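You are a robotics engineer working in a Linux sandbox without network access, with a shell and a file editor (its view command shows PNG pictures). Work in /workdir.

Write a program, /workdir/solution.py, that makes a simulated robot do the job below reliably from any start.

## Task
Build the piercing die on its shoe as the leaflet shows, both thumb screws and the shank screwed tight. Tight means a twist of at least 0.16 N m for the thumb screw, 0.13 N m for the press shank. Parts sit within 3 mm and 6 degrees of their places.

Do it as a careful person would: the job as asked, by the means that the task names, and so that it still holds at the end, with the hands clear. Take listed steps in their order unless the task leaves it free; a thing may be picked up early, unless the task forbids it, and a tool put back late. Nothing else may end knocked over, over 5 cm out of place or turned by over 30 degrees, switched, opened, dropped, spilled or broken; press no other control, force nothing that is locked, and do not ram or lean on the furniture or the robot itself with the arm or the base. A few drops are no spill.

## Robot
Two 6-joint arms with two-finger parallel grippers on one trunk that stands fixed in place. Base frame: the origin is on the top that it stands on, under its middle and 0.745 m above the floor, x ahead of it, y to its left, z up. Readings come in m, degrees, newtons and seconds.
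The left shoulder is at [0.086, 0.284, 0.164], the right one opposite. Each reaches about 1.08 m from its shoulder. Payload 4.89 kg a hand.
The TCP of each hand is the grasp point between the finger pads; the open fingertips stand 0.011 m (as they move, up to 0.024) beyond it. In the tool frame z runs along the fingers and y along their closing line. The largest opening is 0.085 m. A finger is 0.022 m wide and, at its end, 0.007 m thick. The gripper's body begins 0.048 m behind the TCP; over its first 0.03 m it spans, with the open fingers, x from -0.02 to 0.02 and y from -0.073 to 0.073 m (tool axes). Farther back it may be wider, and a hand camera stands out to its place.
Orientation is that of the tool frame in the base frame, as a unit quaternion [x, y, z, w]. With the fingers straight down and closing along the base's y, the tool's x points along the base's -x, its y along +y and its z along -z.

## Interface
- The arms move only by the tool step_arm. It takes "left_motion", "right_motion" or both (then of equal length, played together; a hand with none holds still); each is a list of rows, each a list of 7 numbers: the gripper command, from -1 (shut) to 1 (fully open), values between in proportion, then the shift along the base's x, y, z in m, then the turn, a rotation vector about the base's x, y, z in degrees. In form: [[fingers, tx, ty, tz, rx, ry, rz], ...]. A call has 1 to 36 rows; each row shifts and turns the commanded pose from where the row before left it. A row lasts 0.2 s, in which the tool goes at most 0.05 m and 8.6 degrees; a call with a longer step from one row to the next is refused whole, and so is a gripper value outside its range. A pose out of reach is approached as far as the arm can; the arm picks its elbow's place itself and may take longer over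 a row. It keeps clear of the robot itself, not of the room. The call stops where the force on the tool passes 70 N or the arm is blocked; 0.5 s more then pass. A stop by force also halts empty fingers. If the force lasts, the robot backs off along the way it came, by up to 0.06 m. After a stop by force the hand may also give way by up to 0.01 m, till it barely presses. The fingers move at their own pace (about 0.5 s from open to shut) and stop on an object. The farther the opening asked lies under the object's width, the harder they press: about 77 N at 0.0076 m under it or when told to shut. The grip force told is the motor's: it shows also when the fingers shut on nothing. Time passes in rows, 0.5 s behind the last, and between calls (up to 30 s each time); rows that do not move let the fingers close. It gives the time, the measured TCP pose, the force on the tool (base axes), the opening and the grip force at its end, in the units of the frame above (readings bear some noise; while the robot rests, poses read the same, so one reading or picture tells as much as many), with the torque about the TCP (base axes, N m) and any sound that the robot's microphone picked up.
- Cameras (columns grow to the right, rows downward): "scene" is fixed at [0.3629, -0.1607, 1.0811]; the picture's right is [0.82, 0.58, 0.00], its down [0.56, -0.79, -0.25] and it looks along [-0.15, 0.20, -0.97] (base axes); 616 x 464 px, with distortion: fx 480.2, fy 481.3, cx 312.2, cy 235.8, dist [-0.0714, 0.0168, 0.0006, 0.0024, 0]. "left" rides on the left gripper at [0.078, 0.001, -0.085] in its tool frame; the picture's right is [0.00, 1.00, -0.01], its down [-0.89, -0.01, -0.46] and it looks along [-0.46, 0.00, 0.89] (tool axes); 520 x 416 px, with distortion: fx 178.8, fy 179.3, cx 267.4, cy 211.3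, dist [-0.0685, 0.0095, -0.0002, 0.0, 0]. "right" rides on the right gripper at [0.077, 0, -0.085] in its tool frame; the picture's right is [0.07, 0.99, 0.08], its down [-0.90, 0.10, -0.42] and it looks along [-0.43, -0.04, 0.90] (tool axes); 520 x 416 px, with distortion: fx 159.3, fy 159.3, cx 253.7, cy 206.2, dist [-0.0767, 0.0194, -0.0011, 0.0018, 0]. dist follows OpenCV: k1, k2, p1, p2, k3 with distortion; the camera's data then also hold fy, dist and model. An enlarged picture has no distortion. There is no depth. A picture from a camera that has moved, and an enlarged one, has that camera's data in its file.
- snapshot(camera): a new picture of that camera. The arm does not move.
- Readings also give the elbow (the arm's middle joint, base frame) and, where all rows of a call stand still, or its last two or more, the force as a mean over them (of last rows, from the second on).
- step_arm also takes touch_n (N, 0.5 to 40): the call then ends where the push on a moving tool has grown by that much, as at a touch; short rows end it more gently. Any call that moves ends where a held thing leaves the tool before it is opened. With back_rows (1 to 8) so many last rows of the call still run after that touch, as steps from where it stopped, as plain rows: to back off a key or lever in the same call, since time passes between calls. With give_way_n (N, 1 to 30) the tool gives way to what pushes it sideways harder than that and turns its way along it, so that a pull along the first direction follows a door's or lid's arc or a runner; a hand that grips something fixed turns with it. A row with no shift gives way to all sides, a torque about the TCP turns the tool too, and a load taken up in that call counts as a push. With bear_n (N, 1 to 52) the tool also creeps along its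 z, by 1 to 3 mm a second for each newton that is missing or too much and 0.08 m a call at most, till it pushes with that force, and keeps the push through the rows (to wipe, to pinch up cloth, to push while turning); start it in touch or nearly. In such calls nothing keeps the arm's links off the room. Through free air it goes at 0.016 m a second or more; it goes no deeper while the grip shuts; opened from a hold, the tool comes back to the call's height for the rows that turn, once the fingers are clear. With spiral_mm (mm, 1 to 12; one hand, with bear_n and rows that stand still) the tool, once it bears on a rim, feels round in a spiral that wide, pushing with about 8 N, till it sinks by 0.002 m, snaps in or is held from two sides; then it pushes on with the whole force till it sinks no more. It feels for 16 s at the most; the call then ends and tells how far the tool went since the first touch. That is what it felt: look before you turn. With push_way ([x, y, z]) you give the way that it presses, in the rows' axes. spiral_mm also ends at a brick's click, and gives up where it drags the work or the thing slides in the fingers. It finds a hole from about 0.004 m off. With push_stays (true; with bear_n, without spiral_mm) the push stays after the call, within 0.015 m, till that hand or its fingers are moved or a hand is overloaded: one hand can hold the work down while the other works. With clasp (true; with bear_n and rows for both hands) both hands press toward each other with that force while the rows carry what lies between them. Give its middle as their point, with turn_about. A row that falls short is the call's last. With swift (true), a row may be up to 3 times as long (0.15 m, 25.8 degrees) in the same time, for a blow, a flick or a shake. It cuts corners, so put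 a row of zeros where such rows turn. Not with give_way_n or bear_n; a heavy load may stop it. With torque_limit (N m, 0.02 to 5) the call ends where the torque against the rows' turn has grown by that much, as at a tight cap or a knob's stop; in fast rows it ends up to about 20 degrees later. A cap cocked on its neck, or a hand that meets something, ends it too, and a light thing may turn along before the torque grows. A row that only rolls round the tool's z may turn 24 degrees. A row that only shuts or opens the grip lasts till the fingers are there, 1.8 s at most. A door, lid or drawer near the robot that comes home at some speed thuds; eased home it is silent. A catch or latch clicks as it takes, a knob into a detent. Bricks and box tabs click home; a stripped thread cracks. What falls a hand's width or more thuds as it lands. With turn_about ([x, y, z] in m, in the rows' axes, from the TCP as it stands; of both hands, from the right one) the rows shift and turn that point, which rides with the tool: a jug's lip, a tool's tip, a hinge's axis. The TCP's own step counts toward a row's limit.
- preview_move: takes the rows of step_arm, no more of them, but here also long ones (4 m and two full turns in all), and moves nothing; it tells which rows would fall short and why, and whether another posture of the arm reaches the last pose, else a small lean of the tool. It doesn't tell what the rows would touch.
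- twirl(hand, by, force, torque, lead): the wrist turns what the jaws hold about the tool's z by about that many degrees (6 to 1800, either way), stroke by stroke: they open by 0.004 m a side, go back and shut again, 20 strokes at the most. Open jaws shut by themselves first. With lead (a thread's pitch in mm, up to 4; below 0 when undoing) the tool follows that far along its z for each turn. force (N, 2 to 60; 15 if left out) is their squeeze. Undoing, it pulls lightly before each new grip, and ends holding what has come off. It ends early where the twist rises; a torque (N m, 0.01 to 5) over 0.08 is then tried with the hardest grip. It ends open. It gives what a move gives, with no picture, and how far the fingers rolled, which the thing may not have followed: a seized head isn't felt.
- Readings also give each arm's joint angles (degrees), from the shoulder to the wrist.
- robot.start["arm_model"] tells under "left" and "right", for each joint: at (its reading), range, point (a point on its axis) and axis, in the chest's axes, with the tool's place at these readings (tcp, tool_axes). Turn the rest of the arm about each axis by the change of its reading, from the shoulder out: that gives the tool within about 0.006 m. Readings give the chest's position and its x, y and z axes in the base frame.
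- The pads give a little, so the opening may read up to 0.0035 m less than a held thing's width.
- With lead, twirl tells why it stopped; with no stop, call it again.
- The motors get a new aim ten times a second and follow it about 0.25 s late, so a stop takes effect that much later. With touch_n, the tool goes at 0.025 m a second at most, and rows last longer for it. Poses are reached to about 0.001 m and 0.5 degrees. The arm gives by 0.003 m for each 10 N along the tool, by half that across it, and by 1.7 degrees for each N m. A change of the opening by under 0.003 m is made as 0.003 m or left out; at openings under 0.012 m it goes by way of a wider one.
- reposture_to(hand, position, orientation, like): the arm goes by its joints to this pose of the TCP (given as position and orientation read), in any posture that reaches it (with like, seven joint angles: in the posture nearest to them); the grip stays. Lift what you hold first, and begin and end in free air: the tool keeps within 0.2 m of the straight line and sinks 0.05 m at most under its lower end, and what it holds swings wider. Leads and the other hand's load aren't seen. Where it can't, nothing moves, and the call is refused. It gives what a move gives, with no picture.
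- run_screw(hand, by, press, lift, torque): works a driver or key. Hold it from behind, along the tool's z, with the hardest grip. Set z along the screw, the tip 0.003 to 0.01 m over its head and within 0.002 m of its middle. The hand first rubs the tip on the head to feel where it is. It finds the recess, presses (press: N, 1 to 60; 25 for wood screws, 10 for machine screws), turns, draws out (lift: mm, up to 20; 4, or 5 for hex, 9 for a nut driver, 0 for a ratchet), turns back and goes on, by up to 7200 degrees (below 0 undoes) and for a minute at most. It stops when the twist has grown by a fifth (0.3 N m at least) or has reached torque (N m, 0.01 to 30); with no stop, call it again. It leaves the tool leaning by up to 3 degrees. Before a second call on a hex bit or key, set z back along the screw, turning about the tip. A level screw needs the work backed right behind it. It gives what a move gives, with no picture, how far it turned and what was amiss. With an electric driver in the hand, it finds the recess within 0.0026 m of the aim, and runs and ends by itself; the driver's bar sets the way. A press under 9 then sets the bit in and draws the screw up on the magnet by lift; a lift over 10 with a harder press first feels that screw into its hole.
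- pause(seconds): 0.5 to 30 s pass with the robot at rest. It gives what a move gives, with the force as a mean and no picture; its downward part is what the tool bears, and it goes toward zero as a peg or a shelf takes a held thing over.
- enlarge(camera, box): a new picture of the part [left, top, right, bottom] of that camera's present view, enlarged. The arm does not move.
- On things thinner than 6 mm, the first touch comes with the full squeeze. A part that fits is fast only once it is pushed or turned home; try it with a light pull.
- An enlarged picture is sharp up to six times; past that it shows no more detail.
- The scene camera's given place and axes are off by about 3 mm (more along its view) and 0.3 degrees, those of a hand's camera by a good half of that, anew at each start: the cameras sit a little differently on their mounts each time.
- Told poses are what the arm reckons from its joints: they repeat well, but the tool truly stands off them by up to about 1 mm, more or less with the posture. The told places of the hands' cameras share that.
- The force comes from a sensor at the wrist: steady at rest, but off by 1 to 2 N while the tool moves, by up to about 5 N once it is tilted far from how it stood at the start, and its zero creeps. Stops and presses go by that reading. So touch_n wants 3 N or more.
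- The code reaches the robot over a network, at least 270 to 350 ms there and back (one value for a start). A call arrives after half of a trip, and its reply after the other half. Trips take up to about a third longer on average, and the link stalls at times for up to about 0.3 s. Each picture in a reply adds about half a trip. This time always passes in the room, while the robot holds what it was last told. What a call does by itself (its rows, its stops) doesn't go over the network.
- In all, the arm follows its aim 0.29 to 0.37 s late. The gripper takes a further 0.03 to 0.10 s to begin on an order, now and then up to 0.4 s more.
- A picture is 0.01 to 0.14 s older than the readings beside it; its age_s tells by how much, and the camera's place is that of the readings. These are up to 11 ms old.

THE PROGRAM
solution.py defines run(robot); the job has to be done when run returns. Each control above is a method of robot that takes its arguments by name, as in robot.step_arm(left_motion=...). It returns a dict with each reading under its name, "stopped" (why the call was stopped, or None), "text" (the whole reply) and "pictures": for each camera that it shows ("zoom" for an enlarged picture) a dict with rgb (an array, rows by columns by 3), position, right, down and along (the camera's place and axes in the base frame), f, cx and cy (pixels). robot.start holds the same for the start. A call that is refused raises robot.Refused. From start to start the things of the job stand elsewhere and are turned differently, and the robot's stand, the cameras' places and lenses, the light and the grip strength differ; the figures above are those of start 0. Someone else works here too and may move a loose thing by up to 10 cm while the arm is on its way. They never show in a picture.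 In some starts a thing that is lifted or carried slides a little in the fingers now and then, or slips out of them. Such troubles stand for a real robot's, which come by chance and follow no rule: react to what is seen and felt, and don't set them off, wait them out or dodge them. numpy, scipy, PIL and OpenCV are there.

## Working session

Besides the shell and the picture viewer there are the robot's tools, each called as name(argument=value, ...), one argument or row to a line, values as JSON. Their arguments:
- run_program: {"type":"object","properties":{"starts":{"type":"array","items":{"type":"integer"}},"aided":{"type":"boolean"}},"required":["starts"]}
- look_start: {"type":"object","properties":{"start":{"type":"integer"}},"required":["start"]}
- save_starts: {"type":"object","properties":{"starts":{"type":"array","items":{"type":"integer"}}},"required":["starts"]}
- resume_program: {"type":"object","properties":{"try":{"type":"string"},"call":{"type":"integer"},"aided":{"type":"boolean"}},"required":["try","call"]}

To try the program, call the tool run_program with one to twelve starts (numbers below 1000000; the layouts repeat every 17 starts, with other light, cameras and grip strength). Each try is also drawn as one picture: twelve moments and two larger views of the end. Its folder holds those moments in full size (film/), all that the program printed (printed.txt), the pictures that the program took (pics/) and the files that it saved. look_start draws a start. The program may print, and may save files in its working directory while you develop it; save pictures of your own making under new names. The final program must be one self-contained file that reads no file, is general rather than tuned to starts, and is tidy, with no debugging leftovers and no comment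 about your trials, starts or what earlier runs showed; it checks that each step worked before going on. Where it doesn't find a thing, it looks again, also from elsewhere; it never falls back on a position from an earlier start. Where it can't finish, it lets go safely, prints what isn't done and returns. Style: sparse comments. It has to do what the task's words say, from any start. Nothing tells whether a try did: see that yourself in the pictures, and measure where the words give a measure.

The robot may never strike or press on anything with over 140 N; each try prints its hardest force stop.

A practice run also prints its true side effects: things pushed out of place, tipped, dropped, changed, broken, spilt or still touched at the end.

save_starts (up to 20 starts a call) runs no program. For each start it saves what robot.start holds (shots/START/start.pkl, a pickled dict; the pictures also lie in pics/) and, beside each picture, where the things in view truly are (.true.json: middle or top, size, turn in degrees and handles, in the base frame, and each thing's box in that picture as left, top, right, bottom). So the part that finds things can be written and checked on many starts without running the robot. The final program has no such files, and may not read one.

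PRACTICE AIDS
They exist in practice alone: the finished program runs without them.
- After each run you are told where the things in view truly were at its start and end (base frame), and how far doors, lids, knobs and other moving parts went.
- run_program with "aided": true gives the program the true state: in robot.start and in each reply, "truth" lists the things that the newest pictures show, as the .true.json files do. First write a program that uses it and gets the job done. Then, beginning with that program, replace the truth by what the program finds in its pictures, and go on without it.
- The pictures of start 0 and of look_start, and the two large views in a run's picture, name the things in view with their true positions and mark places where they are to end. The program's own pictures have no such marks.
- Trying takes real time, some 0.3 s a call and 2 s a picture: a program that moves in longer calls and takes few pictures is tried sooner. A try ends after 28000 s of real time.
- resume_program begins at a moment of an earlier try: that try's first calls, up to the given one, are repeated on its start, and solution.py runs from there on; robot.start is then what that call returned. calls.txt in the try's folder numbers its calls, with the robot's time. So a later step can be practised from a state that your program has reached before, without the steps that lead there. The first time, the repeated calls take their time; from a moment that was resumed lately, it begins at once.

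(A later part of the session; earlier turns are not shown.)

```bash
cd /workdir; cat dev/src/c_find.py
```

```text
# ---------------------------------------------------------------- finding things


@dataclass(eq=False)
class Thing:
    """A part: the middle of its top face and its axes (x along a plate, z out of the top)."""

    kind: Kind
    top: np.ndarray
    axes: np.ndarray = field(default_factory=lambda: np.eye(3))
    trust: float = 1.0

    @property
    def yaw(self):
        return np.degrees(np.arctan2(self.axes[1, 0], self.axes[0, 0]))

    def at(self, points):
        return self.top + np.asarray(points) @ self.axes.T

    def local(self, points):
        return (points - self.top) @ self.axes


def corners(kind, z=0.0):
    return np.array([[-1, -1, 1], [1, -1, 1], [1, 1, 1], [-1, 1, 1]]) * [kind.length / 2, kind.width / 2, z]


def outline(kind, z=0.0):
    if not kind.length:
        return circle(0, 0, kind.width / 2, z, 24)
    c = corners(kind, z)
    return np.vstack([line(c[i - 1], c[i], int(np.linalg.norm(c[i] - c[i - 1]) / 2.5)) for i in range(4)])


def top_edges(kind):
    rims = [circle(x, y, radius, -depth) for x, y, radius, depth in kind.rims]
    return np.vstack(rims + [outline(kind)] * bool(kind.length))


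def sections(kind):
    """A round part as cylinders: radius, upper depth, lower depth."""
    if not kind.stem:
        return [(kind.width / 2, 0, kind.height)]
    head = kind.height - kind.stem[1]
    return [(kind.width / 2, 0, head), (kind.stem[0] / 2, head, kind.height)]


def visible_edges(kind, eye):
    """The edges of a part as seen from `eye`, a place above it in its own frame."""
    edges = [top_edges(kind)]
    distance = np.hypot(*eye[:2])
    for radius, upper, lower in [] if kind.length else sections(kind):
        upper += 2 + (kind.width / 2 - radius) * (eye[2] + upper) / (distance - kind.width / 2)
        lower -= kind.chamfer
        if upper < lower:
            rim = circle(0, 0, radius, -lower, 64)
            edges.append(rim[rim[:, :2] @ eye[:2] > 0.3 * radius * distance])
            for side in (-1, 1):
                x, y, _ = turn(side * np.degrees(np.arccos(radius / distance))) @ eye * radius / distance
                edges.append(line((x, y, -upper), (x, y, -lower), int((lower - upper) / 3) + 6))
    return np.vstack(edges)


def bore(kind):
    return kind.rims[1][2] if kind in (BUTTON, RING, SPRING) else 0


def face_points(kind):
    if kind.length:
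        x, y = 0.45 * kind.length, 0.4 * kind.width
        return np.vstack([line((-x, side * y, 0), (x, side * y, 0), 20) for side in (-1, 1)])
    return circle(0, 0, (kind.width / 2 + bore(kind)) / 2, 0, 16)


def ramp(value, zero, one):
    return np.clip((value - zero) / (one - zero), 0, 1)


def likeness(colour, log):
    """How well white-balanced log colours fit a named colour, from 0 to 1."""
    warm, yellow, light = log[..., 0] - log[..., 1], log[..., 1] - log[..., 2], log.mean(-1)
    neutral = ramp(np.hypot(warm - 0.02, yellow - 0.02), 0.17, 0.09)
    return {
        "red": lambda: ramp(warm, 0.33, 0.48),
        "green": lambda: ramp(warm, -0.08, -0.18) * ramp(yellow, -0.1, 0.02),
        "blue": lambda: ramp(warm + yellow, -0.15, -0.33) * ramp(yellow, 0.0, -0.1),
        "brass": lambda: np.maximum(ramp(yellow, 0.1, 0.3), ramp(light, 0.5, 0.7)) * ramp(warm, 0.5, 0.35),
        "wood": lambda: ramp(warm + yellow, 0.15, 0.3) * ramp(light, -0.25, -0.05),
        "black": lambda: neutral * ramp(light, 0.45, 0.2),
        "steel": lambda: np.maximum(neutral, ramp(light, 0.6, 0.75)) * ramp(light, -0.6, -0.35),
        "grey": lambda: neutral,
    }[colour]().astype(np.float32)


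class Bench:
    """What is known of the bench: the shoe, the racks, the parts that lie about and those built in."""

    SLOTS = np.array([(x, y, 0) for x in (-60, 0, 60) for y in (-25, 0, 25)])
    STAND = 0.02

    def __init__(self):
        self.mm = 0.00096
        self.white = np.zeros(3)
        self.shoe = None
        self.racks, self.loose, self.built = [], [], []

    @property
    def level(self):
        return self.shoe.top[2] - SHOE.height * self.mm

    def things(self):
        return [self.shoe] * (self.shoe is not None) + self.racks + self.loose + self.built

    def needed(self, kind):
        return KIT[kind] - sum(t.kind is kind for t in self.built)

    def stock(self, kind):
        return sorted((t for t in self.loose if t.kind is kind), key=lambda t: -t.trust)[:self.needed(kind)]

    def rest_height(self, kind):
        return self.level + RACKED.get(kind, kind.height) * self.mm + self.STAND * (kind in ON_STAND)

    def edges(self, thing):
        return placed(top_edges(thing.kind), thing.top, thing.axes, self.mm)

    def skin(self, thing):
        heights = np.linspace(0, -thing.kind.height, int(thing.kind.height / 12) + 2)
        return thing.at(np.vstack([outline(thing.kind, z)[:, :3] for z in heights]) * self.mm)

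    def covers(self, thing, xy, margin=0.0):
        d = np.abs((xy - thing.top[:2]) @ thing.axes[:2, :2])
        half = np.array([thing.kind.length or thing.kind.width, thing.kind.width]) * self.mm / 2
        return (d < half + margin).all(-1)

    def search(self, views, kind, z, low, high, yaws=None, scales=(1.0,), count=1, allowed=None, tinted=True, step=None):
        """The best matches of a kind's top face at height z, as (score, thing, scale)."""
        if kind.length and yaws is None:
            rough = self.search(views, kind, z, low, high, np.arange(0, 180, 4.0), scales, count + 4, allowed, tinted, 0.0032)
            fine = [self.search(views, kind, z, t.top[:2] - 0.005, t.top[:2] + 0.005, t.yaw + np.arange(-3, 3.1, 1.5))[0]
                    for score, t, _ in rough if score > 0.2]
            return sorted(fine, key=lambda match: -match[0])[:count]
        step = step or (0.0016 if kind.length else 0.0008)
        pad = (kind.length or kind.width) * 0.6 * self.mm + 0.004
        plane = Plane(views, z, np.array(low) - pad, np.array(high) + pad, step)
        tint = likeness(kind.colour, plane.log - self.white) if tinted else plane.seen.astype(np.float32)
        seen = plane.seen.astype(np.float32)
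        options = [(yaw, scale) for yaw in (yaws if kind.length else [0.0]) for scale in scales]
        best, choice = np.zeros(seen.shape), np.zeros(seen.shape, int)
        for i, (yaw, scale) in enumerate(options):
            edges, face = (placed(e, 0, turn(yaw), self.mm * scale) for e in (top_edges(kind), face_points(kind)))
            visible = np.maximum(plane.gather(seen, face, 1), 0.6)
            score = plane.match(edges) / visible * ramp(plane.gather(tint * seen, face, 1) / visible, 0.2, 0.75)
            choice[score > best] = i
            best = np.maximum(best, score)
        if bore(kind):
            light = np.ascontiguousarray(plane.log.mean(2))
            inside = plane.gather(light, circle(0, 0, bore(kind) * 0.5 * self.mm), 1)
            best *= ramp(plane.gather(light, face, 1) - inside, 0.02, 0.15)
        best *= ((plane.xy >= low) & (plane.xy <= high)).all(2)
        if allowed:
            best *= allowed(plane.xy)
        found = []
        for _ in range(count):
            cell = np.unravel_index(best.argmax(), best.shape)
            yaw, scale = options[choice[cell]]
            found.append((best[cell], Thing(kind, np.r_[plane.xy[cell], z], turn(yaw)), scale))
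            best[self.covers(found[-1][1], plane.xy, kind.width * self.mm * 0.2)] = 0
        return found

    def refine(self, views, thing, rise=0.0002, bands=(0.0015, 0.0008, 0.0005)):
        """Fits a level part; its height may stray by about `rise`."""
        def moved(p):
            return Thing(thing.kind, p[:3], turn(p[3]))

        spread = [0.003, 0.003, rise, 2.0 if thing.kind.length else 0.001]
        p, support = fit(views, lambda p, _: self.edges(moved(p)), [*thing.top, thing.yaw], spread, bands)
        return moved(p), support

    def find_near(self, views, thing, reach, rise=0.0002):
        """The thing as the pictures show it within `reach` of where it should be, or None."""
        yaws = thing.yaw + np.arange(-6, 6.1, 1.5) if thing.kind.length else None
        score, found, _ = self.search(views, thing.kind, thing.top[2], thing.top[:2] - reach, thing.top[:2] + reach, yaws)[0]
        if score < 0.35:
            return None
        found, support = self.refine(views, found, rise)
        return found if support > 0.3 else None

    def find_held(self, view, tool, held, doubt):
        """A held part in the tool frame; it counts as slid where that fits the picture better by over `doubt`."""
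        model = placed(visible_edges(held.kind, held.local(tool.local(view.place)) / self.mm), 0, held.axes, self.mm)

        def slid(p, _=None):
            return placed(model, tool.at(held.top + p[:3]), tool.axes @ pitched(p[3]))

        tilts = np.linspace(-16, 16, 2 * int(max(held.kind.length / 2, held.kind.height) / 8) + 1)
        options = np.array([(x, 0, z, t) for x in np.arange(-7, 7.1) / 1000 for z in np.arange(-4, 14.1) / 1000 for t in tilts])
        scores = edge_scores(view, np.array([slid(p) for p in options]), max(0.0004 / view.pixel(tool.at(held.top)), 1))
        size = np.linalg.norm(options / [0.002, 1, 0.003, 4], axis=1)
        best = (scores - 0.02 * size).argmax()
        if scores[best] < scores[size < 0.65].max() + doubt:
            return held
        p = fit([view], slid, options[best], [0.0005, 0.0003, 0.001, 1], (0.001, 0.0005, 0.0003))[0]
        return Thing(held.kind, held.top + p[:3] * [1, 0, 1], pitched(p[3]) @ held.axes)

    def open_bench(self, xy):
        local = (xy - self.shoe.top[:2]) @ self.shoe.axes[:2, :2]
        free = (local[..., 1] > -0.25) & (np.linalg.norm(xy, axis=-1) > 0.058)
        for base in BASES.values():
            free &= np.linalg.norm(xy - base, axis=-1) > 0.085
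        for thing in [self.shoe] + self.racks:
            free &= ~self.covers(thing, xy)
        return free

    def merged(self, views, low, high, old, matches):
        """What the matches show, and of the old things those that the pictures cannot show."""
        things = [t for t in old if not self.in_view(views, t, low, high)]
        for score, match, _ in matches:
            known = any(t.kind is match.kind and np.linalg.norm(match.top - t.top) < 0.004 for t in old)
            if score > (0.35 if known or match.kind in RACKED else 0.48):
                thing = self.refine(views, match, 0.001 if match.kind.length else 0.0002, (0.002, 0.001))[0]
                shown = np.any([v.sees(self.edges(thing)[:, :3]) for v in views], axis=0).mean()
                thing.trust = (score + 0.15 * known) * shown
                things.append(thing)
        kept = []
        for thing in sorted(things, key=lambda t: (not t.kind.length, -t.trust)):
            if not any(self.covers(k, thing.top[:2], 0.011 if k.kind in RACKED else 0.003) for k in kept):
                kept.append(thing)
        return kept

    def rack_load(self, views, low, high, rack, kinds):
        slots, matches = rack.at(self.SLOTS * self.mm)[:, :2], []
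        for kind in kinds:
            def in_slot(xy):
                return np.linalg.norm(xy[..., None, :] - slots, axis=-1).min(-1) < 0.003 + 0.1 * kind.height * self.mm

            matches += self.search(views, kind, self.rest_height(kind), rack.top[:2] - 0.08, rack.top[:2] + 0.08,
                                   count=self.needed(kind), allowed=in_slot)
        return self.merged(views, low, high, [t for t in self.loose if t.kind in kinds and self.covers(rack, t.top[:2])], matches)

    def update(self, views, low, high):
        """Brings the racks and the loose parts up to date, as far as the pictures show this area."""
        old, self.racks = self.racks, []
        matches = self.search(views, RACK, self.rest_height(RACK), low, high, count=2, allowed=self.open_bench)
        self.racks = self.merged(views, low, high, old, matches)[:2]
        matches = [match for kind in KIT if kind not in RACKED and self.needed(kind) for match in
                   self.search(views, kind, self.rest_height(kind), low, high, count=self.needed(kind) + 1, allowed=self.open_bench)]
        old = [t for t in self.loose if not any(self.covers(rack, t.top[:2]) for rack in self.racks)]
        loose = self.merged(views, low, high, old, matches)
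        loose = [t for t in loose if t.kind.length or not any(p.kind.length and self.covers(p, t.top[:2]) for p in loose)]
        for rack in self.racks:
            loads = [self.rack_load(views, low, high, rack, kinds) for kinds in RACK_LOADS]
            loose += max(loads, key=lambda load: sum(t.trust for t in load))
        self.loose = loose

    def notice(self, view, xy, reach):
        """Adds parts that have newly turned up within `reach` of xy; returns whether there are any."""
        def vacant(places):
            return self.open_bench(places) & ~np.any([self.covers(t, places, 0.008) for t in self.things()], axis=0)

        matches = [self.search([view], kind, self.rest_height(kind), xy - reach, xy + reach, allowed=vacant)[0]
                   for kind in (BUTTON, RING, SPRING) if self.needed(kind)]
        new = [thing for score, thing, _ in matches if score > 0.6]
        self.loose += new
        return bool(new)

    def in_view(self, views, thing, low, high):
        inside = (thing.top[:2] > low).all() and (thing.top[:2] < high).all()
        rim = thing.at(outline(thing.kind)[:, :3] * self.mm * 1.15)
        return inside and any(v.sees(rim).all() and unit(v.place - thing.top)[2] > 0.8 for v in views)
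```

```bash
cd /workdir; cat dev/src/d_arm.py dev/src/e_move.py
```

```text
# ---------------------------------------------------------------- arms

BASES = {"right": np.array([0.06, -0.42]), "left": np.array([0.06, 0.42])}
SHOULDER_Z, UPPER_ARM, FOREARM, WRIST, SIDE_OFFSET, HAND = 0.164, 0.427, 0.392, 0.1, 0.134, 0.242
DOWN = np.diag([-1.0, 1.0, -1.0])
WIDEST = 0.085
SQUEEZE = 0.009  # the opening asked lies this far under a part's width


def tip_reach(opening):
    """How far the fingertips stand beyond the TCP."""
    return 0.024 - 0.053 * (1 - np.sqrt(1 - (opening / 0.114 - 0.087) ** 2))


def hand_boxes(opening):
    """Fingers, body and (last) camera as boxes (low, high) in the tool frame."""
    tip, y = tip_reach(opening), opening / 2
    fingers = [((-0.011, y, tip - 0.012), (0.011, y + 0.008, tip)),
               ((-0.011, y, tip - 0.038), (0.011, y + 0.014, tip - 0.012)),
               ((-0.02, y + 0.004, -0.048), (0.02, y + 0.034, tip - 0.038))]
    mirrored = [((a[0], -b[1], a[2]), (b[0], -a[1], b[2])) for a, b in fingers]
    body = [((-0.02, -0.073, -0.08), (0.02, 0.073, -0.048)), ((-0.04, -0.045, -0.2), (0.04, 0.045, -0.07))]
    return np.array(fingers + mirrored + body + [((0.04, -0.025, -0.13), (0.105, 0.025, -0.068))])


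def box_corners(box):
    return np.array([[box[i][0], box[j][1], box[k][2]] for i in (0, 1) for j in (0, 1) for k in (0, 1)])


def tool_axes(pose):
    """A pose is [x, y, z, yaw, pitch]: fingers down, turned by yaw, then pitched about the closing line."""
    return turn(pose[3]) @ DOWN @ pitched(pose[4])


def hand_gap(pose, opening, points, load=None):
    """The least distance from the hand and the box of its load to the points; below 0 where they lie inside."""
    local = (points[np.linalg.norm(points[:, :2] - pose[:2], axis=1) < 0.17] - pose[:3]) @ tool_axes(pose)
    if not len(local):
        return 0.1
    boxes = hand_boxes(opening) if load is None else np.vstack([hand_boxes(opening), [load]])
    outside = np.maximum(boxes[:, 0] - local[:, None], local[:, None] - boxes[:, 1])
    return float((np.linalg.norm(np.maximum(outside, 0), axis=2) + np.minimum(outside.max(2), 0)).min())


class Arm:
    def __init__(self, robot, name, readings):
        self.robot, self.name, self.readings = robot, name, readings
        self.base = BASES[name]
        self.side = 1 if name == "right" else -1
        self.asked = WIDEST
        self.held = None  # in the tool frame
        self.fix = np.zeros(6)
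        self.lens = robot.start["pictures"][name]
        self.eye = (self.lens["position"] - self.position) @ self.axes
        self.eye_axes = np.array([self.lens[k] for k in ("right", "down", "along")]) @ self.axes

    def reading(self, what):
        return np.array(self.readings[f"{self.name}_{what}"], float)

    @property
    def position(self):
        return self.reading("position")

    @property
    def axes(self):
        return Rotation.from_quat(self.reading("orientation")).as_matrix()

    @property
    def tool(self):
        return Thing(None, self.position, self.axes)

    @property
    def opening(self):
        return float(self.reading("opening"))

    @property
    def pose(self):
        joints, axes = self.reading("joint angles"), self.axes
        rough = self.side * (joints[0] - joints[6])
        yaw = rough + wrap(np.degrees(np.arctan2(-axes[0, 1], axes[1, 1])) - rough)
        return np.r_[self.position, yaw, np.degrees(np.arcsin(axes[2, 0]))]

    def call(self, control, **arguments):
        reply = getattr(self.robot, control)(**arguments)
        self.readings.update({k: v for k, v in reply.items() if k.startswith(("left_", "right_"))})
        if self.held and self.opening < self.asked + SQUEEZE - 0.0045:
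            name, self.held = self.held.kind.name, None
            raise Slipped(f"the {name} slipped out of the fingers")
        return reply

    # Polar poses are [bearing, distance, z, yaw, pitch] about the arm's base; bearings grow toward the other arm.
    def polar(self, pose):
        x, y = pose[:2] - self.base
        return np.r_[np.degrees(np.arctan2(self.side * y, x)), np.hypot(x, y), pose[2:]]

    def cartesian(self, polar):
        a = np.radians(polar[0])
        return np.r_[self.base + polar[1] * np.array([np.cos(a), self.side * np.sin(a)]), polar[2:]]

    def facing(self, swing, reach, z):
        """The pose with the first joint at `swing` and the last one centred."""
        bearing = swing + np.degrees(np.arctan2(SIDE_OFFSET, reach))
        return self.cartesian([bearing, np.hypot(reach, SIDE_OFFSET), z, self.side * swing, 0])

    def posture(self, pose):
        """The first joint's angle, the wrist's reach, and points along the upper arm's axis; None if out of reach."""
        along = tool_axes(pose)[:, 2]
        bearing, distance, z = self.polar(pose[:3] - HAND * along)
        if distance <= SIDE_OFFSET:
            return None
        swing = bearing - np.degrees(np.arcsin(SIDE_OFFSET / distance))
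        ahead, aside, _ = (turn(self.side * swing) * [1, self.side, 1]).T
        reach = np.sqrt(distance**2 - SIDE_OFFSET**2)
        wrist = np.array([reach, z - SHOULDER_Z]) - WRIST * unit(np.array([-along[2], along @ ahead]))
        span = np.linalg.norm(wrist)
        if not 0.12 < span < UPPER_ARM + FOREARM - 0.004:
            return None
        lean = np.arctan2(*wrist) - np.arccos((UPPER_ARM**2 + span**2 - FOREARM**2) / (2 * UPPER_ARM * span))
        shoulder = np.r_[self.base, SHOULDER_Z] + 0.14 * aside
        upper = UPPER_ARM * (np.sin(lean) * ahead + np.cos(lean) * UP)
        return swing, reach, shoulder + np.linspace(0, 1, 9)[:, None] * upper

    def trace(self, waypoints):
        """Poses a row apart along arcs about the base."""
        poses = []
        for a, b in zip(waypoints, waypoints[1:]):
            a, b = self.polar(a), self.polar(b)
            d = np.abs(b - a)
            length = np.linalg.norm([np.radians(d[0]) * max(a[1], b[1]), d[1], d[2]])
            count = int(np.ceil(max(length / 0.04, d[0] / 8, np.hypot(d[3], d[4]) / 8) - 0.01))
            poses += [self.cartesian(a + (b - a) * (i + 1) / count) for i in range(count)]
        return poses or [waypoints[-1]]

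    def row(self, shift=(0, 0, 0), spin=(0, 0, 0)):
        return [float(v) for v in (2 * np.clip(self.asked / WIDEST, 0, 1) - 1, *shift, *spin)]

    def rows(self, poses, split=True):
        rows, position, axes = [], self.position, self.axes
        for pose in poses:
            shift = pose[:3] - position
            spin = Rotation.from_matrix(tool_axes(pose) @ axes.T).as_rotvec(degrees=True)
            count = int(max(np.linalg.norm(shift) / 0.048, np.linalg.norm(spin) / 8.5)) + 1 if split else 1
            rows += [self.row(shift / count, spin / count)] * count
            position, axes = pose[:3], tool_axes(pose)
        return rows

    def play(self, rows, **options):
        """Runs the rows; returns why they were stopped, or None."""
        for i in range(0, len(rows), 36):
            stopped = self.call("step_arm", **{f"{self.name}_motion": rows[i:i + 36]}, **options)["stopped"]
            if stopped:
                return stopped
        return None

    def can_follow(self, poses):
        chosen = np.unique(np.linspace(0, len(poses) - 1, 36).round().astype(int))
        rows = self.rows([poses[i] for i in chosen], split=False)
        return "fall short" not in self.robot.preview_move(**{f"{self.name}_motion": rows})["text"]

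    def follow(self, poses):
        stopped = self.play(self.rows(poses) + [self.row()])
        if stopped or np.linalg.norm(self.position - poses[-1][:3]) > 0.005:
            raise Trouble(f"the {self.name} arm did not arrive ({stopped or 'it fell short'})")

    def settle(self, pose, point=(0, 0, 0.03)):
        """Trims the pose until this point of the tool frame stands where it should."""
        for _ in range(6):
            spin = Rotation.from_matrix(tool_axes(pose) @ self.axes.T).as_rotvec(degrees=True)
            miss = pose[:3] - self.position + (tool_axes(pose) - self.axes) @ point
            if np.linalg.norm(miss) > 0.003 or np.abs(spin).max() > 0.5:
                self.follow([pose])
            elif np.linalg.norm(miss * [1, 1, 0.4]) > 0.0005:
                self.play([self.row(0.7 * miss), self.row()])
            else:
                break

    def slide(self, rise, pace=0.005, **options):
        count = int(abs(rise) / pace) + 1
        return self.play([self.row(UP * rise / count)] * count, **options)

    def back_off(self, height):
        """Rises straight to this height, also where the arm has been bent by a push."""
        for _ in range(3):
            if height - self.position[2] > 0.0015:
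                self.slide(height - self.position[2], 0.012)

    def bear(self, force, rows=6, **options):
        """Pushes down, and yields to what pushes the tool sideways."""
        aside = np.clip(self.reading("force") * [0.00015, 0.00015, 0], -0.002, 0.002) * (not options)
        self.play([self.row(aside / 2)] * 2 + [self.row()] * rows, bear_n=force, push_way=[0, 0, -1], **options)

    def jaws(self, opening):
        self.asked, self.held = opening, None
        self.play([self.row()] * 2)

    def grip(self, width):
        """Shuts on a part; returns whether the fingers found its width."""
        self.jaws(width - SQUEEZE)
        return -0.004 < self.opening - width < 0.0015

    def look(self, points):
        """An enlarged picture of these points from the hand's camera."""
        lens, axes = self.lens, self.axes
        local = ((points - self.position) @ axes - self.eye) @ self.eye_axes.T
        local = np.column_stack([np.clip(local[:, :2] / np.maximum(local[:, 2:], 0.01), -1.5, 1.5), np.ones(len(local))])
        matrix = np.array([[lens["f"], 0, lens["cx"]], [0, lens.get("fy", lens["f"]), lens["cy"]], [0, 0, 1]])
        pixels = cv2.projectPoints(local, np.zeros(3), np.zeros(3), matrix, np.array(lens.get("dist", np.zeros(5)), float))[0][:, 0]
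        size = np.array(lens["rgb"].shape[1::-1])
        low, high = np.clip(pixels.min(0), 0, size), np.clip(pixels.max(0), 0, size)
        half = size * np.clip(((high - low) / size).max(), 0.2, 1) / 2
        middle = np.clip((low + high) / 2, half, size - half)
        box = [int(round(v)) for v in (*(middle - half), *(middle + half))]
        picture = self.robot.enlarge(camera=self.name, box=box)["pictures"]["zoom"]
        boxes = hand_boxes(self.opening)[:-1] + [[-0.0007], [0.0007]]
        hulls = [self.position + np.maximum(box_corners(b), [-1, -1, -0.085]) @ axes.T for b in boxes]
        return View(picture, self.fix, hulls)


def around(point, radius):
    return circle(point[0], point[1], radius, point[2], 12)[:, :3]


# ---------------------------------------------------------------- getting about

WALL_BEHIND_SHOE = 0.39  # as far back as an elbow's axis may go
FLASK = np.array([-0.55, 0.39])  # in the shoe's frame
LEAFLET_BOARD = np.array([(x, 0.24 + 0.4 * z, z) for x in np.arange(-0.25, 0.26, 0.02) for z in np.arange(0.04, 0.3, 0.02)])
POST_BEARING = 76  # beyond this bearing the camera post is in the way


def column(centre, radius, top):
    return np.vstack([circle(*centre, radius, z, 36)[:, :3] for z in np.arange(0, top, 0.02)])


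ROBOT_BODY = np.vstack([column((0, 0), 0.056, 0.11), column((0, 0), 0.03, 0.5)] + [column(b, 0.068, 0.24) for b in BASES.values()])


class Mover:
    """Moves one arm at a time over the bench while the other stands folded upright."""

    def __init__(self, robot, bench):
        readings = dict(robot.start)
        self.arms = [Arm(robot, name, readings) for name in ("right", "left")]
        self.bench = bench
        self.folded = {}

    def other(self, arm):
        return self.arms[arm is self.arms[0]]

    def obstacles(self, without=None):
        return np.vstack([self.bench.skin(t) for t in self.bench.things() if t is not without] + [np.zeros((0, 3))])

    def fixtures(self):
        return np.vstack([ROBOT_BODY, self.bench.shoe.at(LEAFLET_BOARD)]) if self.bench.shoe else ROBOT_BODY

    def sweep_is_clear(self, arm, start, end):
        """Whether the low shoulder housing passes the tall parts between these angles of the first joint."""
        points = self.obstacles()
        for point in points[points[:, 2] > 0.094]:
            bearing, distance, _ = arm.polar(point)
            if distance < 0.215 and min(start, end) + 68 < bearing < max(start, end) + 112:
                return False
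        return True

    def arm_is_clear(self, arm, pose):
        posture = arm.posture(pose)
        if posture is None or posture[1] < 0.205:
            return False
        upper, shoe = posture[2], self.bench.shoe
        if shoe is None:
            return upper[-1, 0] > -0.13
        local = shoe.local(upper)
        return local[-1, 1] < WALL_BEHIND_SHOE and np.linalg.norm(local[upper[:, 2] < 0.36, :2] - FLASK, axis=1).min() > 0.125

    def way_for(self, arm, xy):
        """The best angle of the other arm's first joint for work at xy, and the room that it leaves."""
        idle = self.other(arm)
        now = self.folded.get(idle, 20)
        options = [(swing, np.linalg.norm(idle.cartesian([swing + 90, 0.14]) - xy))
                   for swing in (now, 45, -160) if swing == now or self.sweep_is_clear(idle, now, swing)]
        return max(options, key=lambda option: min(option[1], 0.26))

    def fold(self, arm):
        if arm not in self.folded:
            self.travel(arm, arm.facing(20, 0.42, max(arm.position[2], 0.3)))
            arm.follow(arm.trace([arm.pose, arm.facing(20, 0.38, 0.58), arm.facing(20, 0.16, 0.7)]))
            self.folded[arm] = 20

    def swing(self, arm, angle):
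        if self.folded[arm] != angle:
            arm.follow(arm.trace([arm.pose, arm.facing(angle, 0.16, 0.7)]))
            self.folded[arm] = angle

    def bring_in(self, arm, xy):
        """Makes this arm the working one, with room at xy."""
        idle = self.other(arm)
        self.fold(idle)
        angle = self.way_for(arm, xy)[0]
        if angle != self.folded[idle] and np.linalg.norm(arm.position[:2] - idle.base) < 0.45:
            self.travel(arm, arm.facing(25, 0.42, 0.23))
        self.swing(idle, angle)
        if arm in self.folded:
            self.swing(arm, 20)
            arm.follow(arm.trace([arm.pose, arm.facing(20, 0.38, 0.58), arm.facing(25, 0.42, 0.3)]))
            del self.folded[arm]

    def routes(self, arm, start, goal):
        """Ways to the goal that rise, cross above the parts and around the post, and sink."""
        def gates(pose):
            bearing, distance = arm.polar(pose)[:2]
            if bearing < POST_BEARING + 3:
                return [pose]
            options = (0.33, 0.29, 0.38) if distance < 0.42 else (distance + 0.03, distance + 0.09, distance - 0.04)
            return [pose] + [arm.cartesian([POST_BEARING, d, *pose[2:]]) for d in options]

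        def gap(poses, z, points):
            return min(hand_gap(np.r_[p[:2], z, p[3:]], opening, points, load) for p in poses)

        bench, load, lowest = self.bench, None, 0.025
        if arm.held:
            skin = bench.skin(arm.held)
            load, lowest = (skin.min(0), skin.max(0)), skin[:, 2].max()
        opening, points, fixtures = max(arm.asked, arm.opening), self.obstacles(), self.fixtures()
        low = min(start[2], goal[2])
        margin = min(0.02, gap([start, goal], low, fixtures) - 0.002)
        if bench.shoe:
            low = max(low, bench.level + SPRING.height * bench.mm + 0.012 + lowest)
        turning_room = [tuple(np.r_[0.24, 0, pose[2:]] for pose in (start, goal))]
        for first, last in [(a, b) for a in gates(start) for b in gates(goal)] + turning_room:
            flat = [start] + arm.trace([start, first, last, goal])
            z = next(z for z in np.arange(low, 0.6, 0.01) if gap(flat, z, points) > 0.015)
            across = [np.r_[p[:2], max(p[2], z), p[3:]] for p in (start, first, last, goal)]
            poses = arm.trace([start] + across + [goal])
            if gap(flat, z, fixtures) > margin and all(self.arm_is_clear(arm, p) for p in poses):
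                yield poses

    def travel(self, arm, goal):
        if not self.try_travel(arm, goal):
            raise Trouble(f"the {arm.name} arm has no clear way")

    def try_travel(self, arm, goal, *onward):
        """Goes to the goal if there is a way to it and on to the further poses."""
        for poses in self.routes(arm, arm.pose, goal):
            if len(poses) + len(onward) < 3 or arm.can_follow(poses + list(onward)):
                arm.follow(poses)
                return True
        return False

    def try_visit(self, arm, opening, goal, *onward):
        """The same with an empty hand, changing arms where need be."""
        if self.way_for(arm, goal[:2])[1] < 0.19 or not self.arm_is_clear(arm, goal):
            return False
        self.bring_in(arm, goal[:2])
        if opening > arm.opening + 0.003 and hand_gap(arm.pose, opening, self.obstacles()) < 0.008:
            arm.back_off(arm.position[2] + 0.08)
        arm.asked = opening
        return self.try_travel(arm, goal, *onward)

    def working_first(self):
        return sorted(self.arms, key=lambda arm: arm in self.folded)

    def yaws(self, arm, xy, given=None):
        """Tool yaws within the wrist's range at xy: any, or those along a given line."""
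        bearing, distance, _ = arm.polar(np.r_[xy, 0])
        centre = arm.side * (bearing - np.degrees(np.arcsin(min(SIDE_OFFSET / distance, 1))))
        if given is None:
            return centre + np.arange(-150, 151, 10.0), centre
        offsets = wrap(given + np.array([0, 180]) - centre)
        return centre + offsets[np.abs(offsets) < 168], centre
```

```bash
cd /workdir; cat dev/src/f_job.py
```

```text
# ---------------------------------------------------------------- the job


@dataclass(frozen=True)
class Seat:
    """Where a part ends, in drawing units in the shoe's frame."""

    kind: Kind
    x: float
    y: float
    top: float
    entry: float  # how far above this it meets its hole or pillar
    rest: float = 0  # how far above this it stays till it is pressed or screwed home
    drop: float = 0  # how far above this it is let go, where the fingers have no room


def both(kind, x, top, entry, **more):
    return [Seat(kind, side * x, 0, top, entry, **more) for side in (-1, 1)]


LEAFLET = [
    *both(BUTTON, PUNCH_X, 12, 12, rest=9),
    *(Seat(PIN, x, y, 17.6, 12.4) for x, y in PIN_SEATS),
    *both(PILLAR, PILLAR_X, 82, 26),
    *both(RING, PILLAR_X, 18, 82),
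    Seat(STRIPPER, 0, 0, 26, 64, drop=5),
    *both(SPRING, PILLAR_X, 64, 56),
    Seat(PUNCH_PLATE, 0, 0, 74, 18),
    *both(PUNCH, PUNCH_X, 84, 52, drop=4.5),
    Seat(TOP_PLATE, 0, 0, 88, 10),
    *both(SCREW, SCREW_X, 108, 19.5, rest=5.5),
    Seat(SHANK, 0, 0, 130, 8, rest=7),
]


def raised(pose, rise):
    return pose + np.r_[0, 0, rise, 0, 0]


class Job:
    def __init__(self, robot):
        self.robot = robot
        self.bench = Bench()
        self.mover = Mover(robot, self.bench)
        self.shoe_for = {}
        self.deck = Thing(PUNCH_PLATE, np.zeros(3))  # how the uppermost plate lies in the shoe's frame
        self.taken_at = None

    # ---- getting to know the bench

    def find_shoe(self, arm):
        bench = self.bench
        for x, y, yaw in ((0.22, 0.06, 90), (0.16, 0.0, 170), (0.25, -0.04, 20)):
            if self.mover.try_visit(arm, WIDEST, np.array([x, y, 0.22, yaw, 0])):
                view = arm.look(around((0.17, 0, 0.02), 0.17))
                score, shoe, scale = bench.search([view], SHOE, 0.025, (0.08, -0.1), (0.27, 0.1), np.arange(66, 115, 1.5),
                                                  np.arange(0.92, 1.09, 0.02), tinted=False)[0]
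                if score > 0.55:
                    bench.shoe, bench.mm = shoe, bench.mm * scale
                    return
        raise Trouble("the shoe was not found")

    def feel_shoe(self, arm):
        """The height of the shoe's top, by a light touch."""
        spot = self.bench.shoe.at(np.array([0, -36, 0]) * self.bench.mm)
        arm.asked = 0.0
        self.mover.travel(arm, np.r_[spot + UP * (tip_reach(0) + 0.018), arm.side * 90, 0])
        arm.jaws(0.0)
        if not arm.slide(-0.04, 0.001, touch_n=4):
            raise Trouble("the shoe was not felt")
        height = arm.position[2] - tip_reach(0)
        arm.slide(0.03, 0.02)
        arm.asked = WIDEST
        return height

    def calibrate(self, arm):
        """Measures the shoe and this hand's camera mount together, from views all round."""
        bench = self.bench
        self.mover.bring_in(arm, bench.shoe.top[:2])
        height = self.feel_shoe(arm)
        guess = Thing(SHOE, np.r_[bench.shoe.top[:2], height], bench.shoe.axes)
        model, views, marks = top_edges(SHOE), [], []
        for yaw, aside, rise in ((90, 0.02, 0.09), (150, 0.07, 0.17), (210, 0.03, 0.11), (30, 0.07, 0.11), (-50, 0.04, 0.13)):
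            yaw *= arm.side
            self.mover.travel(arm, np.r_[guess.top + turn(yaw) @ (aside, 0, rise), yaw, 0])
            view = arm.look(guess.at(corners(SHOE) * bench.mm * 1.2))
            score, shoe, scale = bench.search([view], SHOE, height, guess.top[:2] - 0.015, guess.top[:2] + 0.015,
                                              guess.yaw + np.arange(-2, 2.1), np.arange(0.94, 1.065, 0.012), tinted=False, step=0.001)[0]
            if score > 0.5:
                def flat(p, _=None):
                    return placed(model, (p[0], p[1], height), turn(p[2]), p[3])

                p = fit([view], flat, [*shoe.top[:2], shoe.yaw, bench.mm * scale], [0.003, 0.003, 2, 2e-5])[0]
                views.append(view)
                marks.append(view.project(flat(p)[::8, :3]))
        if len(views) < 4:
            raise Trouble(f"the {arm.name} camera did not see the shoe well enough")

        def joint(p, view):
            view.correct(p[4:])
            return placed(model, (p[0], p[1], height), turn(p[2]), p[3])

        def misses(change):
            seen = [view.project(joint(start + change * spread, view)[::8, :3]) for view in views]
            return np.r_[(np.array(seen) - marks).ravel(), change]

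        start = np.r_[guess.top[:2], guess.yaw, bench.mm, np.zeros(6)]
        spread = np.array([0.02, 0.02, 5, 5e-5] + [0.002] * 3 + [0.004] * 3)
        p = start + least_squares(misses, np.zeros(10)).x * spread
        p = fit(views, joint, p, spread, (0.001, 0.0006))[0]
        arm.fix, bench.mm = p[4:], p[3]
        bench.shoe = self.shoe_for[arm] = Thing(SHOE, np.r_[p[:2], height], turn(p[2]))
        face = bench.shoe.at(face_points(SHOE)[:, :3] * bench.mm)
        bench.white = np.median(np.vstack([sample(v.log, v.project(face)[None])[0][v.sees(face)] for v in views]), axis=0)

    def look_over(self, arm, xy, views, turned=0):
        """Looks down on the bench about xy, from as nearly above it as the arm gets."""
        yaw = arm.side * (90 + turned)
        for short in (0, 0.05, 0.1, 0.16):
            stand = xy + short * unit((0.3, 0.1 * arm.side) - xy) + 0.03 * turn(yaw)[:2, 0]
            if self.mover.try_visit(arm, WIDEST, np.r_[stand, 0.23, yaw, 0]):
                views.append(arm.look(around((*xy, 0.02), 0.18)))
                self.bench.update(views, xy - 0.19, xy + 0.19)
                return

    def survey(self, arm, turned=0):
        """Looks over the middle of the bench and the other arm's half of it."""
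        views = []
        for x, y in ((0.27, 0.04), (0.27, 0.29), (0.05, 0.21)):
            self.look_over(arm, np.array([x, arm.side * y]), views, turned)

    def take_stock(self):
        self.find_shoe(self.mover.arms[0])
        for arm in self.mover.arms:
            self.calibrate(arm)
            self.survey(arm)
        for arm in self.mover.working_first():
            if any(len(self.bench.stock(kind)) < KIT[kind] for kind in KIT):
                self.survey(arm, 55)

    # ---- picking

    def grip_pose(self, thing, yaw, pitch=0):
        kind, mm = thing.kind, self.bench.mm
        pose = np.r_[thing.top - UP * kind.grip * mm / 2, yaw, pitch]
        along = tool_axes(pose)[:, 2]
        overlap = (kind.grip * mm / 2 - 0.011 * abs(np.sin(np.radians(pitch)))) / -along[2]
        pose[:3] -= along * (tip_reach(kind.width * mm) - overlap)
        return pose

    def grasps(self, thing):
        """Ways to take the thing, best first, as (cost, arm, pose, opening)."""
        mover, kind, mm = self.mover, thing.kind, self.bench.mm
        points, fixtures, options = mover.obstacles(thing), mover.fixtures(), []
        opening = kind.width * mm + 0.012
        for arm in mover.arms:
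            if mover.way_for(arm, thing.top[:2])[1] < 0.19:
                continue
            yaws, centre = mover.yaws(arm, thing.top[:2], thing.yaw if kind.length else None)
            for pitch in (0, -10, 10, -20, 20):
                for yaw in yaws:
                    pose = self.grip_pose(thing, yaw, pitch)
                    if not all(mover.arm_is_clear(arm, raised(pose, rise)) for rise in (0, 0.04 + kind.height * mm)):
                        continue
                    gap = min(hand_gap(raised(pose, rise), opening, points) for rise in (0, 0.02))
                    room = min(hand_gap(raised(pose, rise), opening, fixtures) for rise in (0, 0.06))
                    if gap > 0.0005 and room > 0:
                        cost = (abs(pitch) / 5 + 1.5 * (arm in mover.folded) + abs(yaw - centre) / 300
                                + 6 * ramp(gap, 0.012, 0) ** 2 + 4 * ramp(room, 0.03, 0) ** 2)
                        options.append((cost, arm, pose, opening))
        return sorted(options, key=lambda option: option[0])

    def hover_over(self, things):
        """Brings a hand above one of the things; returns that thing, the arm and its grip pose."""
        tries = Counter()
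        options = sorted(((*grasp, thing) for thing in things for grasp in self.grasps(thing)), key=lambda option: option[0])
        for _, arm, pose, opening, thing in options:
            key = thing, arm, pose[3] // 60, pose[4]
            tries[key] += 1
            if tries[key] < 3 and self.mover.try_visit(arm, opening, raised(pose, thing.kind.grip * self.bench.mm + 0.025), pose):
                return thing, arm, pose
        raise Trouble(f"no hand can get at the {things[0].kind.name}")

    def look_at(self, arm, thing, margin=0.012):
        kind, mm = thing.kind, self.bench.mm
        if kind.length:
            return arm.look(thing.at(corners(kind) * mm + np.sign(corners(kind)) * margin))
        return arm.look(around(thing.top, kind.width * mm / 2 + margin))

    def close_on(self, arm, thing, pose):
        """Goes down on the thing and grips it; where that fails, lets go and rises."""
        kind, mm, hover = thing.kind, self.bench.mm, arm.position[2]
        arm.settle(raised(pose, kind.grip * mm + 0.008))
        if arm.slide(pose[2] - arm.position[2], 0.003, touch_n=6):
            if arm.position[2] > pose[2] + 0.004:
                arm.back_off(hover)
                return False
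            arm.slide(0.0025)
        opening = arm.asked
        if not arm.grip(kind.width * mm):
            arm.jaws(opening)
            arm.back_off(hover)
            return False
        up = unit(thing.axes[:, 2] @ arm.axes * [1, 0, 1])
        arm.held = Thing(kind, arm.tool.local(thing.top) * [1, 0, 1], np.column_stack([np.cross((0, 1, 0), up), (0, 1, 0), up]))
        self.taken_at = arm.pose
        return True

    def pick(self, kind):
        """Takes up a part of this kind; returns the arm that holds it."""
        bench, searches = self.bench, [(arm, turned) for turned in (-45, 55) for arm in self.mover.working_first()]
        for _ in range(12):
            if not bench.stock(kind):
                if not searches:
                    break
                self.survey(*searches.pop(0))
                continue
            thing, arm, pose = self.hover_over(bench.stock(kind))
            view = self.look_at(arm, thing, 0.035)
            found = bench.find_near([view], thing, 0.006, 0.001 if kind in ON_STAND else 0.0001)
            if found and bench.notice(view, found.top[:2], 0.05):
                continue
            bench.loose.remove(thing)
            if found and self.close_on(arm, found, self.grip_pose(found, pose[3] + wrap(found.yaw - thing.yaw), pose[4])):
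                arm.slide(0.035, 0.006)
                return arm
            self.look_over(arm, thing.top[:2], [])
        raise Trouble(f"no {kind.name} could be picked up")

    # ---- placing

    def seat_for(self, arm, seat):
        shoe = self.shoe_for[arm]
        place = self.deck.at(np.array([seat.x, seat.y, seat.top]) * self.bench.mm)
        return Thing(seat.kind, shoe.at(place), shoe.axes @ self.deck.axes)

    def holding_pose(self, held, top, yaw):
        pose = np.r_[top, yaw, np.degrees(np.arcsin(held.axes[0, 2]))]
        pose[:3] -= tool_axes(pose) @ held.top
        return pose

    def go_above(self, arm, target, pose_at, opening, rise):
        """Goes `rise` above the pose at the target whose yaw leaves the hand most room; returns that yaw."""
        mover = self.mover
        yaws, centre = mover.yaws(arm, target.top[:2], target.yaw if target.kind.length else None)
        points, fixtures = mover.obstacles(), mover.fixtures()
        points = points[np.linalg.norm(points[:, :2] - target.top[:2], axis=1) > 0.01]

        def cost(yaw):
            gap, room = (hand_gap(pose_at(yaw), opening, p) for p in (points, fixtures))
            return (6 * ramp(gap, 0.015, -0.005) ** 2 + 6 * ramp(room, 0.03, -0.01) ** 2
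                    + abs(yaw - centre) / 300 + abs(yaw - arm.pose[3]) / 600)

        for yaw in sorted(yaws, key=cost):
            if mover.try_travel(arm, raised(pose_at(yaw), rise), pose_at(yaw)):
                return yaw
        raise Trouble(f"the {arm.name} arm does not get to the {target.kind.name}'s place")

    def check_grip(self, arm, doubt):
        skin = arm.tool.at(self.bench.skin(arm.held))
        view = arm.look(skin + 0.014 * unit(skin - skin.mean(0)))
        arm.held = self.bench.find_held(view, arm.tool, arm.held, doubt)

    def insert(self, arm, seat):
        """Feels the held part into its seat and lets go; returns how far above its place it was then."""
        kind, mm, target = seat.kind, self.bench.mm, self.seat_for(arm, seat)
        entry, rest, release = seat.entry * mm, (seat.rest + seat.drop) * mm, kind.width * mm + 0.008
        yaw = self.go_above(arm, target, lambda y: self.holding_pose(arm.held, target.top + UP * rest, y), release, entry + 0.028)
        for doubt in (0.15, 0.05, -1):
            self.check_grip(arm, doubt)
            home = self.holding_pose(arm.held, target.top, yaw)
            arm.settle(raised(home, entry + 0.007), arm.held.at(-UP * kind.height * mm))
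            for spiral in (0, 0, 3, 6):
                arm.slide(home[2] + rest - 0.005 * (not seat.drop) - arm.position[2], 0.002, touch_n=7)
                if arm.position[2] - home[2] > rest + 0.0012:
                    arm.bear(12, **({"spiral_mm": spiral} if spiral else {}))
                left = arm.position[2] - home[2]
                if left < rest + 0.0012 or (spiral and left < max(rest + 0.002, min(entry - 0.005, 0.005))):
                    arm.jaws(release)
                    arm.back_off(home[2] + rest + 0.025 + max(kind.grip * mm, entry * (kind in (RING, SPRING, STRIPPER))))
                    return left
            arm.back_off(home[2] + entry + 0.028)
        raise Trouble(f"the {kind.name} does not go into its place")

    def touch_top(self, arm, target, force=0):
        """Sets the shut fingertips on a built-in part, pressing it if it stands high; returns how high it stands."""
        def pose_at(yaw):
            return np.r_[target.top + UP * tip_reach(0), yaw, 0]

        arm.asked = 0.0
        pose = pose_at(self.go_above(arm, target, pose_at, 0.0, 0.03))
        arm.settle(raised(pose, 0.022))
        arm.slide(-0.028, 0.0015, touch_n=5)
        for _ in range(4):
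            if force and arm.position[2] - pose[2] > 0.0005:
                arm.bear(force, 10)
        height = arm.position[2] - pose[2]
        arm.back_off(pose[2] + 0.03)
        return height

    def view_deck(self, arm, target):
        """Measures how the uppermost plate lies, since the pillars have play."""
        bench, shoe = self.bench, self.shoe_for[arm]
        plate = [t for t in bench.built + [target] if t.kind in (PUNCH_PLATE, TOP_PLATE)][-1]
        arm.asked = WIDEST
        self.go_above(arm, Thing(SHANK, plate.top), lambda yaw: np.r_[plate.top[:2], target.top[2] + 0.045, yaw, 0], WIDEST, 0)
        found = bench.find_near([self.look_at(arm, plate)], plate, 0.005)
        if found:
            self.deck = Thing(plate.kind, shoe.local(found.top) * [1, 1, 0], shoe.axes.T @ found.axes)
        return found

    def tighten(self, arm, seat):
        """Screws a set-in part down; returns whether it is tight and down on the plate."""
        kind, mover, target = seat.kind, self.mover, self.seat_for(arm, seat)
        opening = kind.width * self.bench.mm + 0.009
        yaws = mover.yaws(arm, target.top[:2])[0]
        clear = yaws[[hand_gap(self.grip_pose(target, yaw), opening, mover.fixtures()) > 0.025 for yaw in yaws]]
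        sweep = max(np.split(clear, np.flatnonzero(np.diff(clear) > 15) + 1), key=len)[-25:]
        home, stroke = self.grip_pose(target, sweep[-1]), float(sweep[-1] - sweep[0])
        rise, stops = seat.rest * self.bench.mm, 0
        arm.asked = opening
        mover.travel(arm, raised(home, rise + kind.grip * self.bench.mm + 0.02))
        arm.settle(raised(home, rise + kind.grip * self.bench.mm + 0.008))
        if not arm.slide(home[2] + rise - arm.position[2], 0.004, touch_n=6):
            for _ in range(int(3200 / stroke) + 2):
                reply = arm.call("twirl", hand=arm.name, by=stroke, force=15, torque=kind.twist + 0.14, lead=1.5)
                stops = stops + 1 if "torque asked" in reply["text"] else 0
                if stops == 2:
                    break
                rise = max(min(rise, arm.position[2] - home[2]), 0)
                arm.settle(raised(home, rise))
        arm.back_off(home[2] + rise + kind.grip * self.bench.mm + 0.025)
        return stops == 2 and abs(self.touch_top(arm, target)) < 0.002

    def fit_part(self, seat):
        """One try at building a part in; returns whether it sits in its place."""
        bench, kind = self.bench, seat.kind
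        arm = self.pick(kind)
        left = self.insert(arm, seat)
        target = self.seat_for(arm, seat)
        if kind.twist:
            home = self.tighten(arm, seat)
        else:
            felt = left < 0.0015
            seen = kind is not BUTTON and bench.find_near([self.look_at(arm, target)], target, 0.0025) is not None
            if kind in (RING, SPRING):
                home = felt or seen
            else:
                home = (felt and seen) or abs(self.touch_top(arm, target, kind.push)) < 0.002
        if home:
            if seat.top >= 74 and kind is not PILLAR:
                self.view_deck(arm, target)
            bench.built.append(target)
        return home

    def centre_deck(self):
        """Sets the finished stack upright within the play of its pillars."""
        arm, mm = self.mover.working_first()[0], self.bench.mm
        ends = np.array([(-PILLAR_X, 0, 0), (PILLAR_X, 0, 0)]) * mm
        seat = next(s for s in LEAFLET if s.kind is TOP_PLATE)
        for _ in range(3):
            if np.linalg.norm(self.deck.at(ends) - ends, axis=1).max() < 0.0014:
                break
            plate, shoe = self.seat_for(arm, seat), self.shoe_for[arm]
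            opening = arm.asked = TOP_PLATE.width * mm + 0.012
            yaw = self.go_above(arm, plate, lambda y: self.grip_pose(plate, y), opening, 0.075)
            height = arm.position[2]
            if self.close_on(arm, plate, self.grip_pose(plate, yaw)):
                goal = self.holding_pose(arm.held, shoe.at(UP * seat.top * mm), yaw + wrap(shoe.yaw - plate.yaw))
                arm.follow([np.r_[goal[:2], arm.position[2], goal[3], 0]])
                arm.jaws(opening)
                arm.back_off(height)
            if not self.view_deck(arm, self.bench.built[-1]):
                break

    def build(self):
        self.take_stock()
        for seat in LEAFLET:
            if not self.fit_part(seat):
                raise Trouble(f"the {seat.kind.name} does not sit in its place")
        self.centre_deck()

    def stand_clear(self):
        arm = self.mover.working_first()[0]
        arm.back_off(0.2)
        self.mover.travel(arm, arm.facing(20, 0.42, 0.3))


def run(robot):
    job = Job(robot)
    job.build()
    job.stand_clear()
```

```bash
cd /workdir; cat dev/lg.py; cat dev/build.py; cat dev/hook_job.txt dev/hook_keep.txt; ls runs/014_start27; cat runs/014_start27/log.txt | cut -c1-700 | head -20
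```

```text
import sys,re
# usage: lg.py run from to  (call numbers) ; compact view
f=open(f'/workdir/runs/{sys.argv[1]}/log.txt'); a,b=int(sys.argv[2]),int(sys.argv[3]); n=0
for l in f:
    m=re.match(r'  #(\d+) ',l)
    if m: n=int(m.group(1))
    if a<=n<=b and 'preview_move' not in l or (a<=n<=b and 'short' in l):
        l=l.strip().replace(', ',',').replace('step_arm ','').replace("the force on the tool changed by as much as was asked","TOUCH").replace("'",'')
        l=re.sub(r' w\[-?0\.\d,-?0\.\d,-?0\.\d\]','',l); l=re.sub(r'; the command.*','',l); l=re.sub(r' \[real \d+\]','',l)
        if 'T' not in sys.argv[4:]: l=re.sub(r' T\[.*?\]','',l)
        l=l.replace(' up[0.0,0.0,1.0]','')
        if l.startswith(('> look','< look','> find_near')): continue
        print(l[:330])
import sys, glob
s=''.join(open(f).read() for f in sorted(glob.glob('/workdir/dev/src/*.py')))
open('/workdir/dev/main.py','w').write(s)
if 'final' not in sys.argv:
    h=open('/workdir/dev/hooks.py').read()
    h=h.replace('HOOK_JOB',repr(open('/workdir/dev/hook_job.txt').read().split())).replace('HOOK_KEEP',repr(open('/workdir/dev/hook_keep.txt').read().split()))
    s+=h
    for extra in sys.argv[1:]: s+='\n'+open(extra).read()
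open('/workdir/solution.py','w').write(s)
compile(s,'solution.py','exec')
find_shoe feel_shoe calibrate survey look_over hover_over pick close_on insert touch_top view_deck tighten fit_part centre_deck
update find_near find_held notice
calls.txt
film
film.png
items.pkl
log.txt
pics
printed.txt
solution.py
      TRUTH guide pillar [0.243, -0.262, 0.054] yaw 163.0 tilt 0 [0.004, 0.104]
      TRUTH die button [0.293, 0.204, 0.009] yaw 81.0 tilt 0 [-0.002, 0.02]
      TRUTH spacer ring [0.243, 0.157, 0.007] yaw 63.0 tilt 0 [-0.002, 0.015]
      TRUTH die spring [0.051, 0.16, 0.016] yaw 64.0 tilt 0 [-0.002, 0.033]
      TRUTH piercing punch [0.249, 0.336, 0.033] yaw -109.0 tilt 0 [0.004, 0.061]
      TRUTH guide pillar [0.231, -0.208, 0.054] yaw 128.0 tilt 0 [0.004, 0.104]
      TRUTH die button [0.302, 0.118, 0.009] yaw 75.0 tilt 0 [-0.002, 0.02]
      TRUTH spacer ring [0.256, 0.064, 0.007] yaw 85.0 tilt 0 [-0.002, 0.015]
      TRUTH die spring [0.241, 0.249, 0.016] yaw 60.0 tilt 0 [-0.002, 0.033]
      TRUTH piercing punch [0.293, 0.351, 0.033] yaw 19.0 tilt 0 [0.004, 0.061]
      TRUTH gauge pin [0.22, -0.154, 0.018] yaw -106.0 tilt 0 [0.004, 0.032]
      TRUTH gauge pin [0.277, -0.199, 0.018] yaw 83.0 tilt 0 [0.004, 0.032]
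      TRUTH gauge pin [0.265, -0.144, 0.018] yaw 68.0 tilt 0 [0.004, 0.032]
      TRUTH stripper plate [0.053, -0.204, 0.021] yaw 107.0 tilt 0 [0.017, 0.025]
      TRUTH punch plate [0.114, -0.186, 0.022] yaw 109.0 tilt 0 [0.017, 0.027]
      TRUTH top plate [0.057, 0.27, 0.005] yaw 142.0 tilt 0 [-0.002, 0.011]
> find_shoe right [real 0]
  #1 preview_move l n12 g85.0 d[-128.2, -399.3, 47.9] w[0.0, 0.0, -20.0]  ->  every row is in reach
  #2 step_arm l n13 g85.0 d[-128.2, -399.3, 47.9] w[0.0, 0.0, -20.0]  -> t4 p[413.9, 157.2, 297.9] y-19 lean[-2.4, -3.8] F[23.2, 31.5, -8.6] T[-2.34, 1.67, 0.58] o84.7/0 
! find_shoe TROUBLE the left arm did not arrive (it fell short)
```

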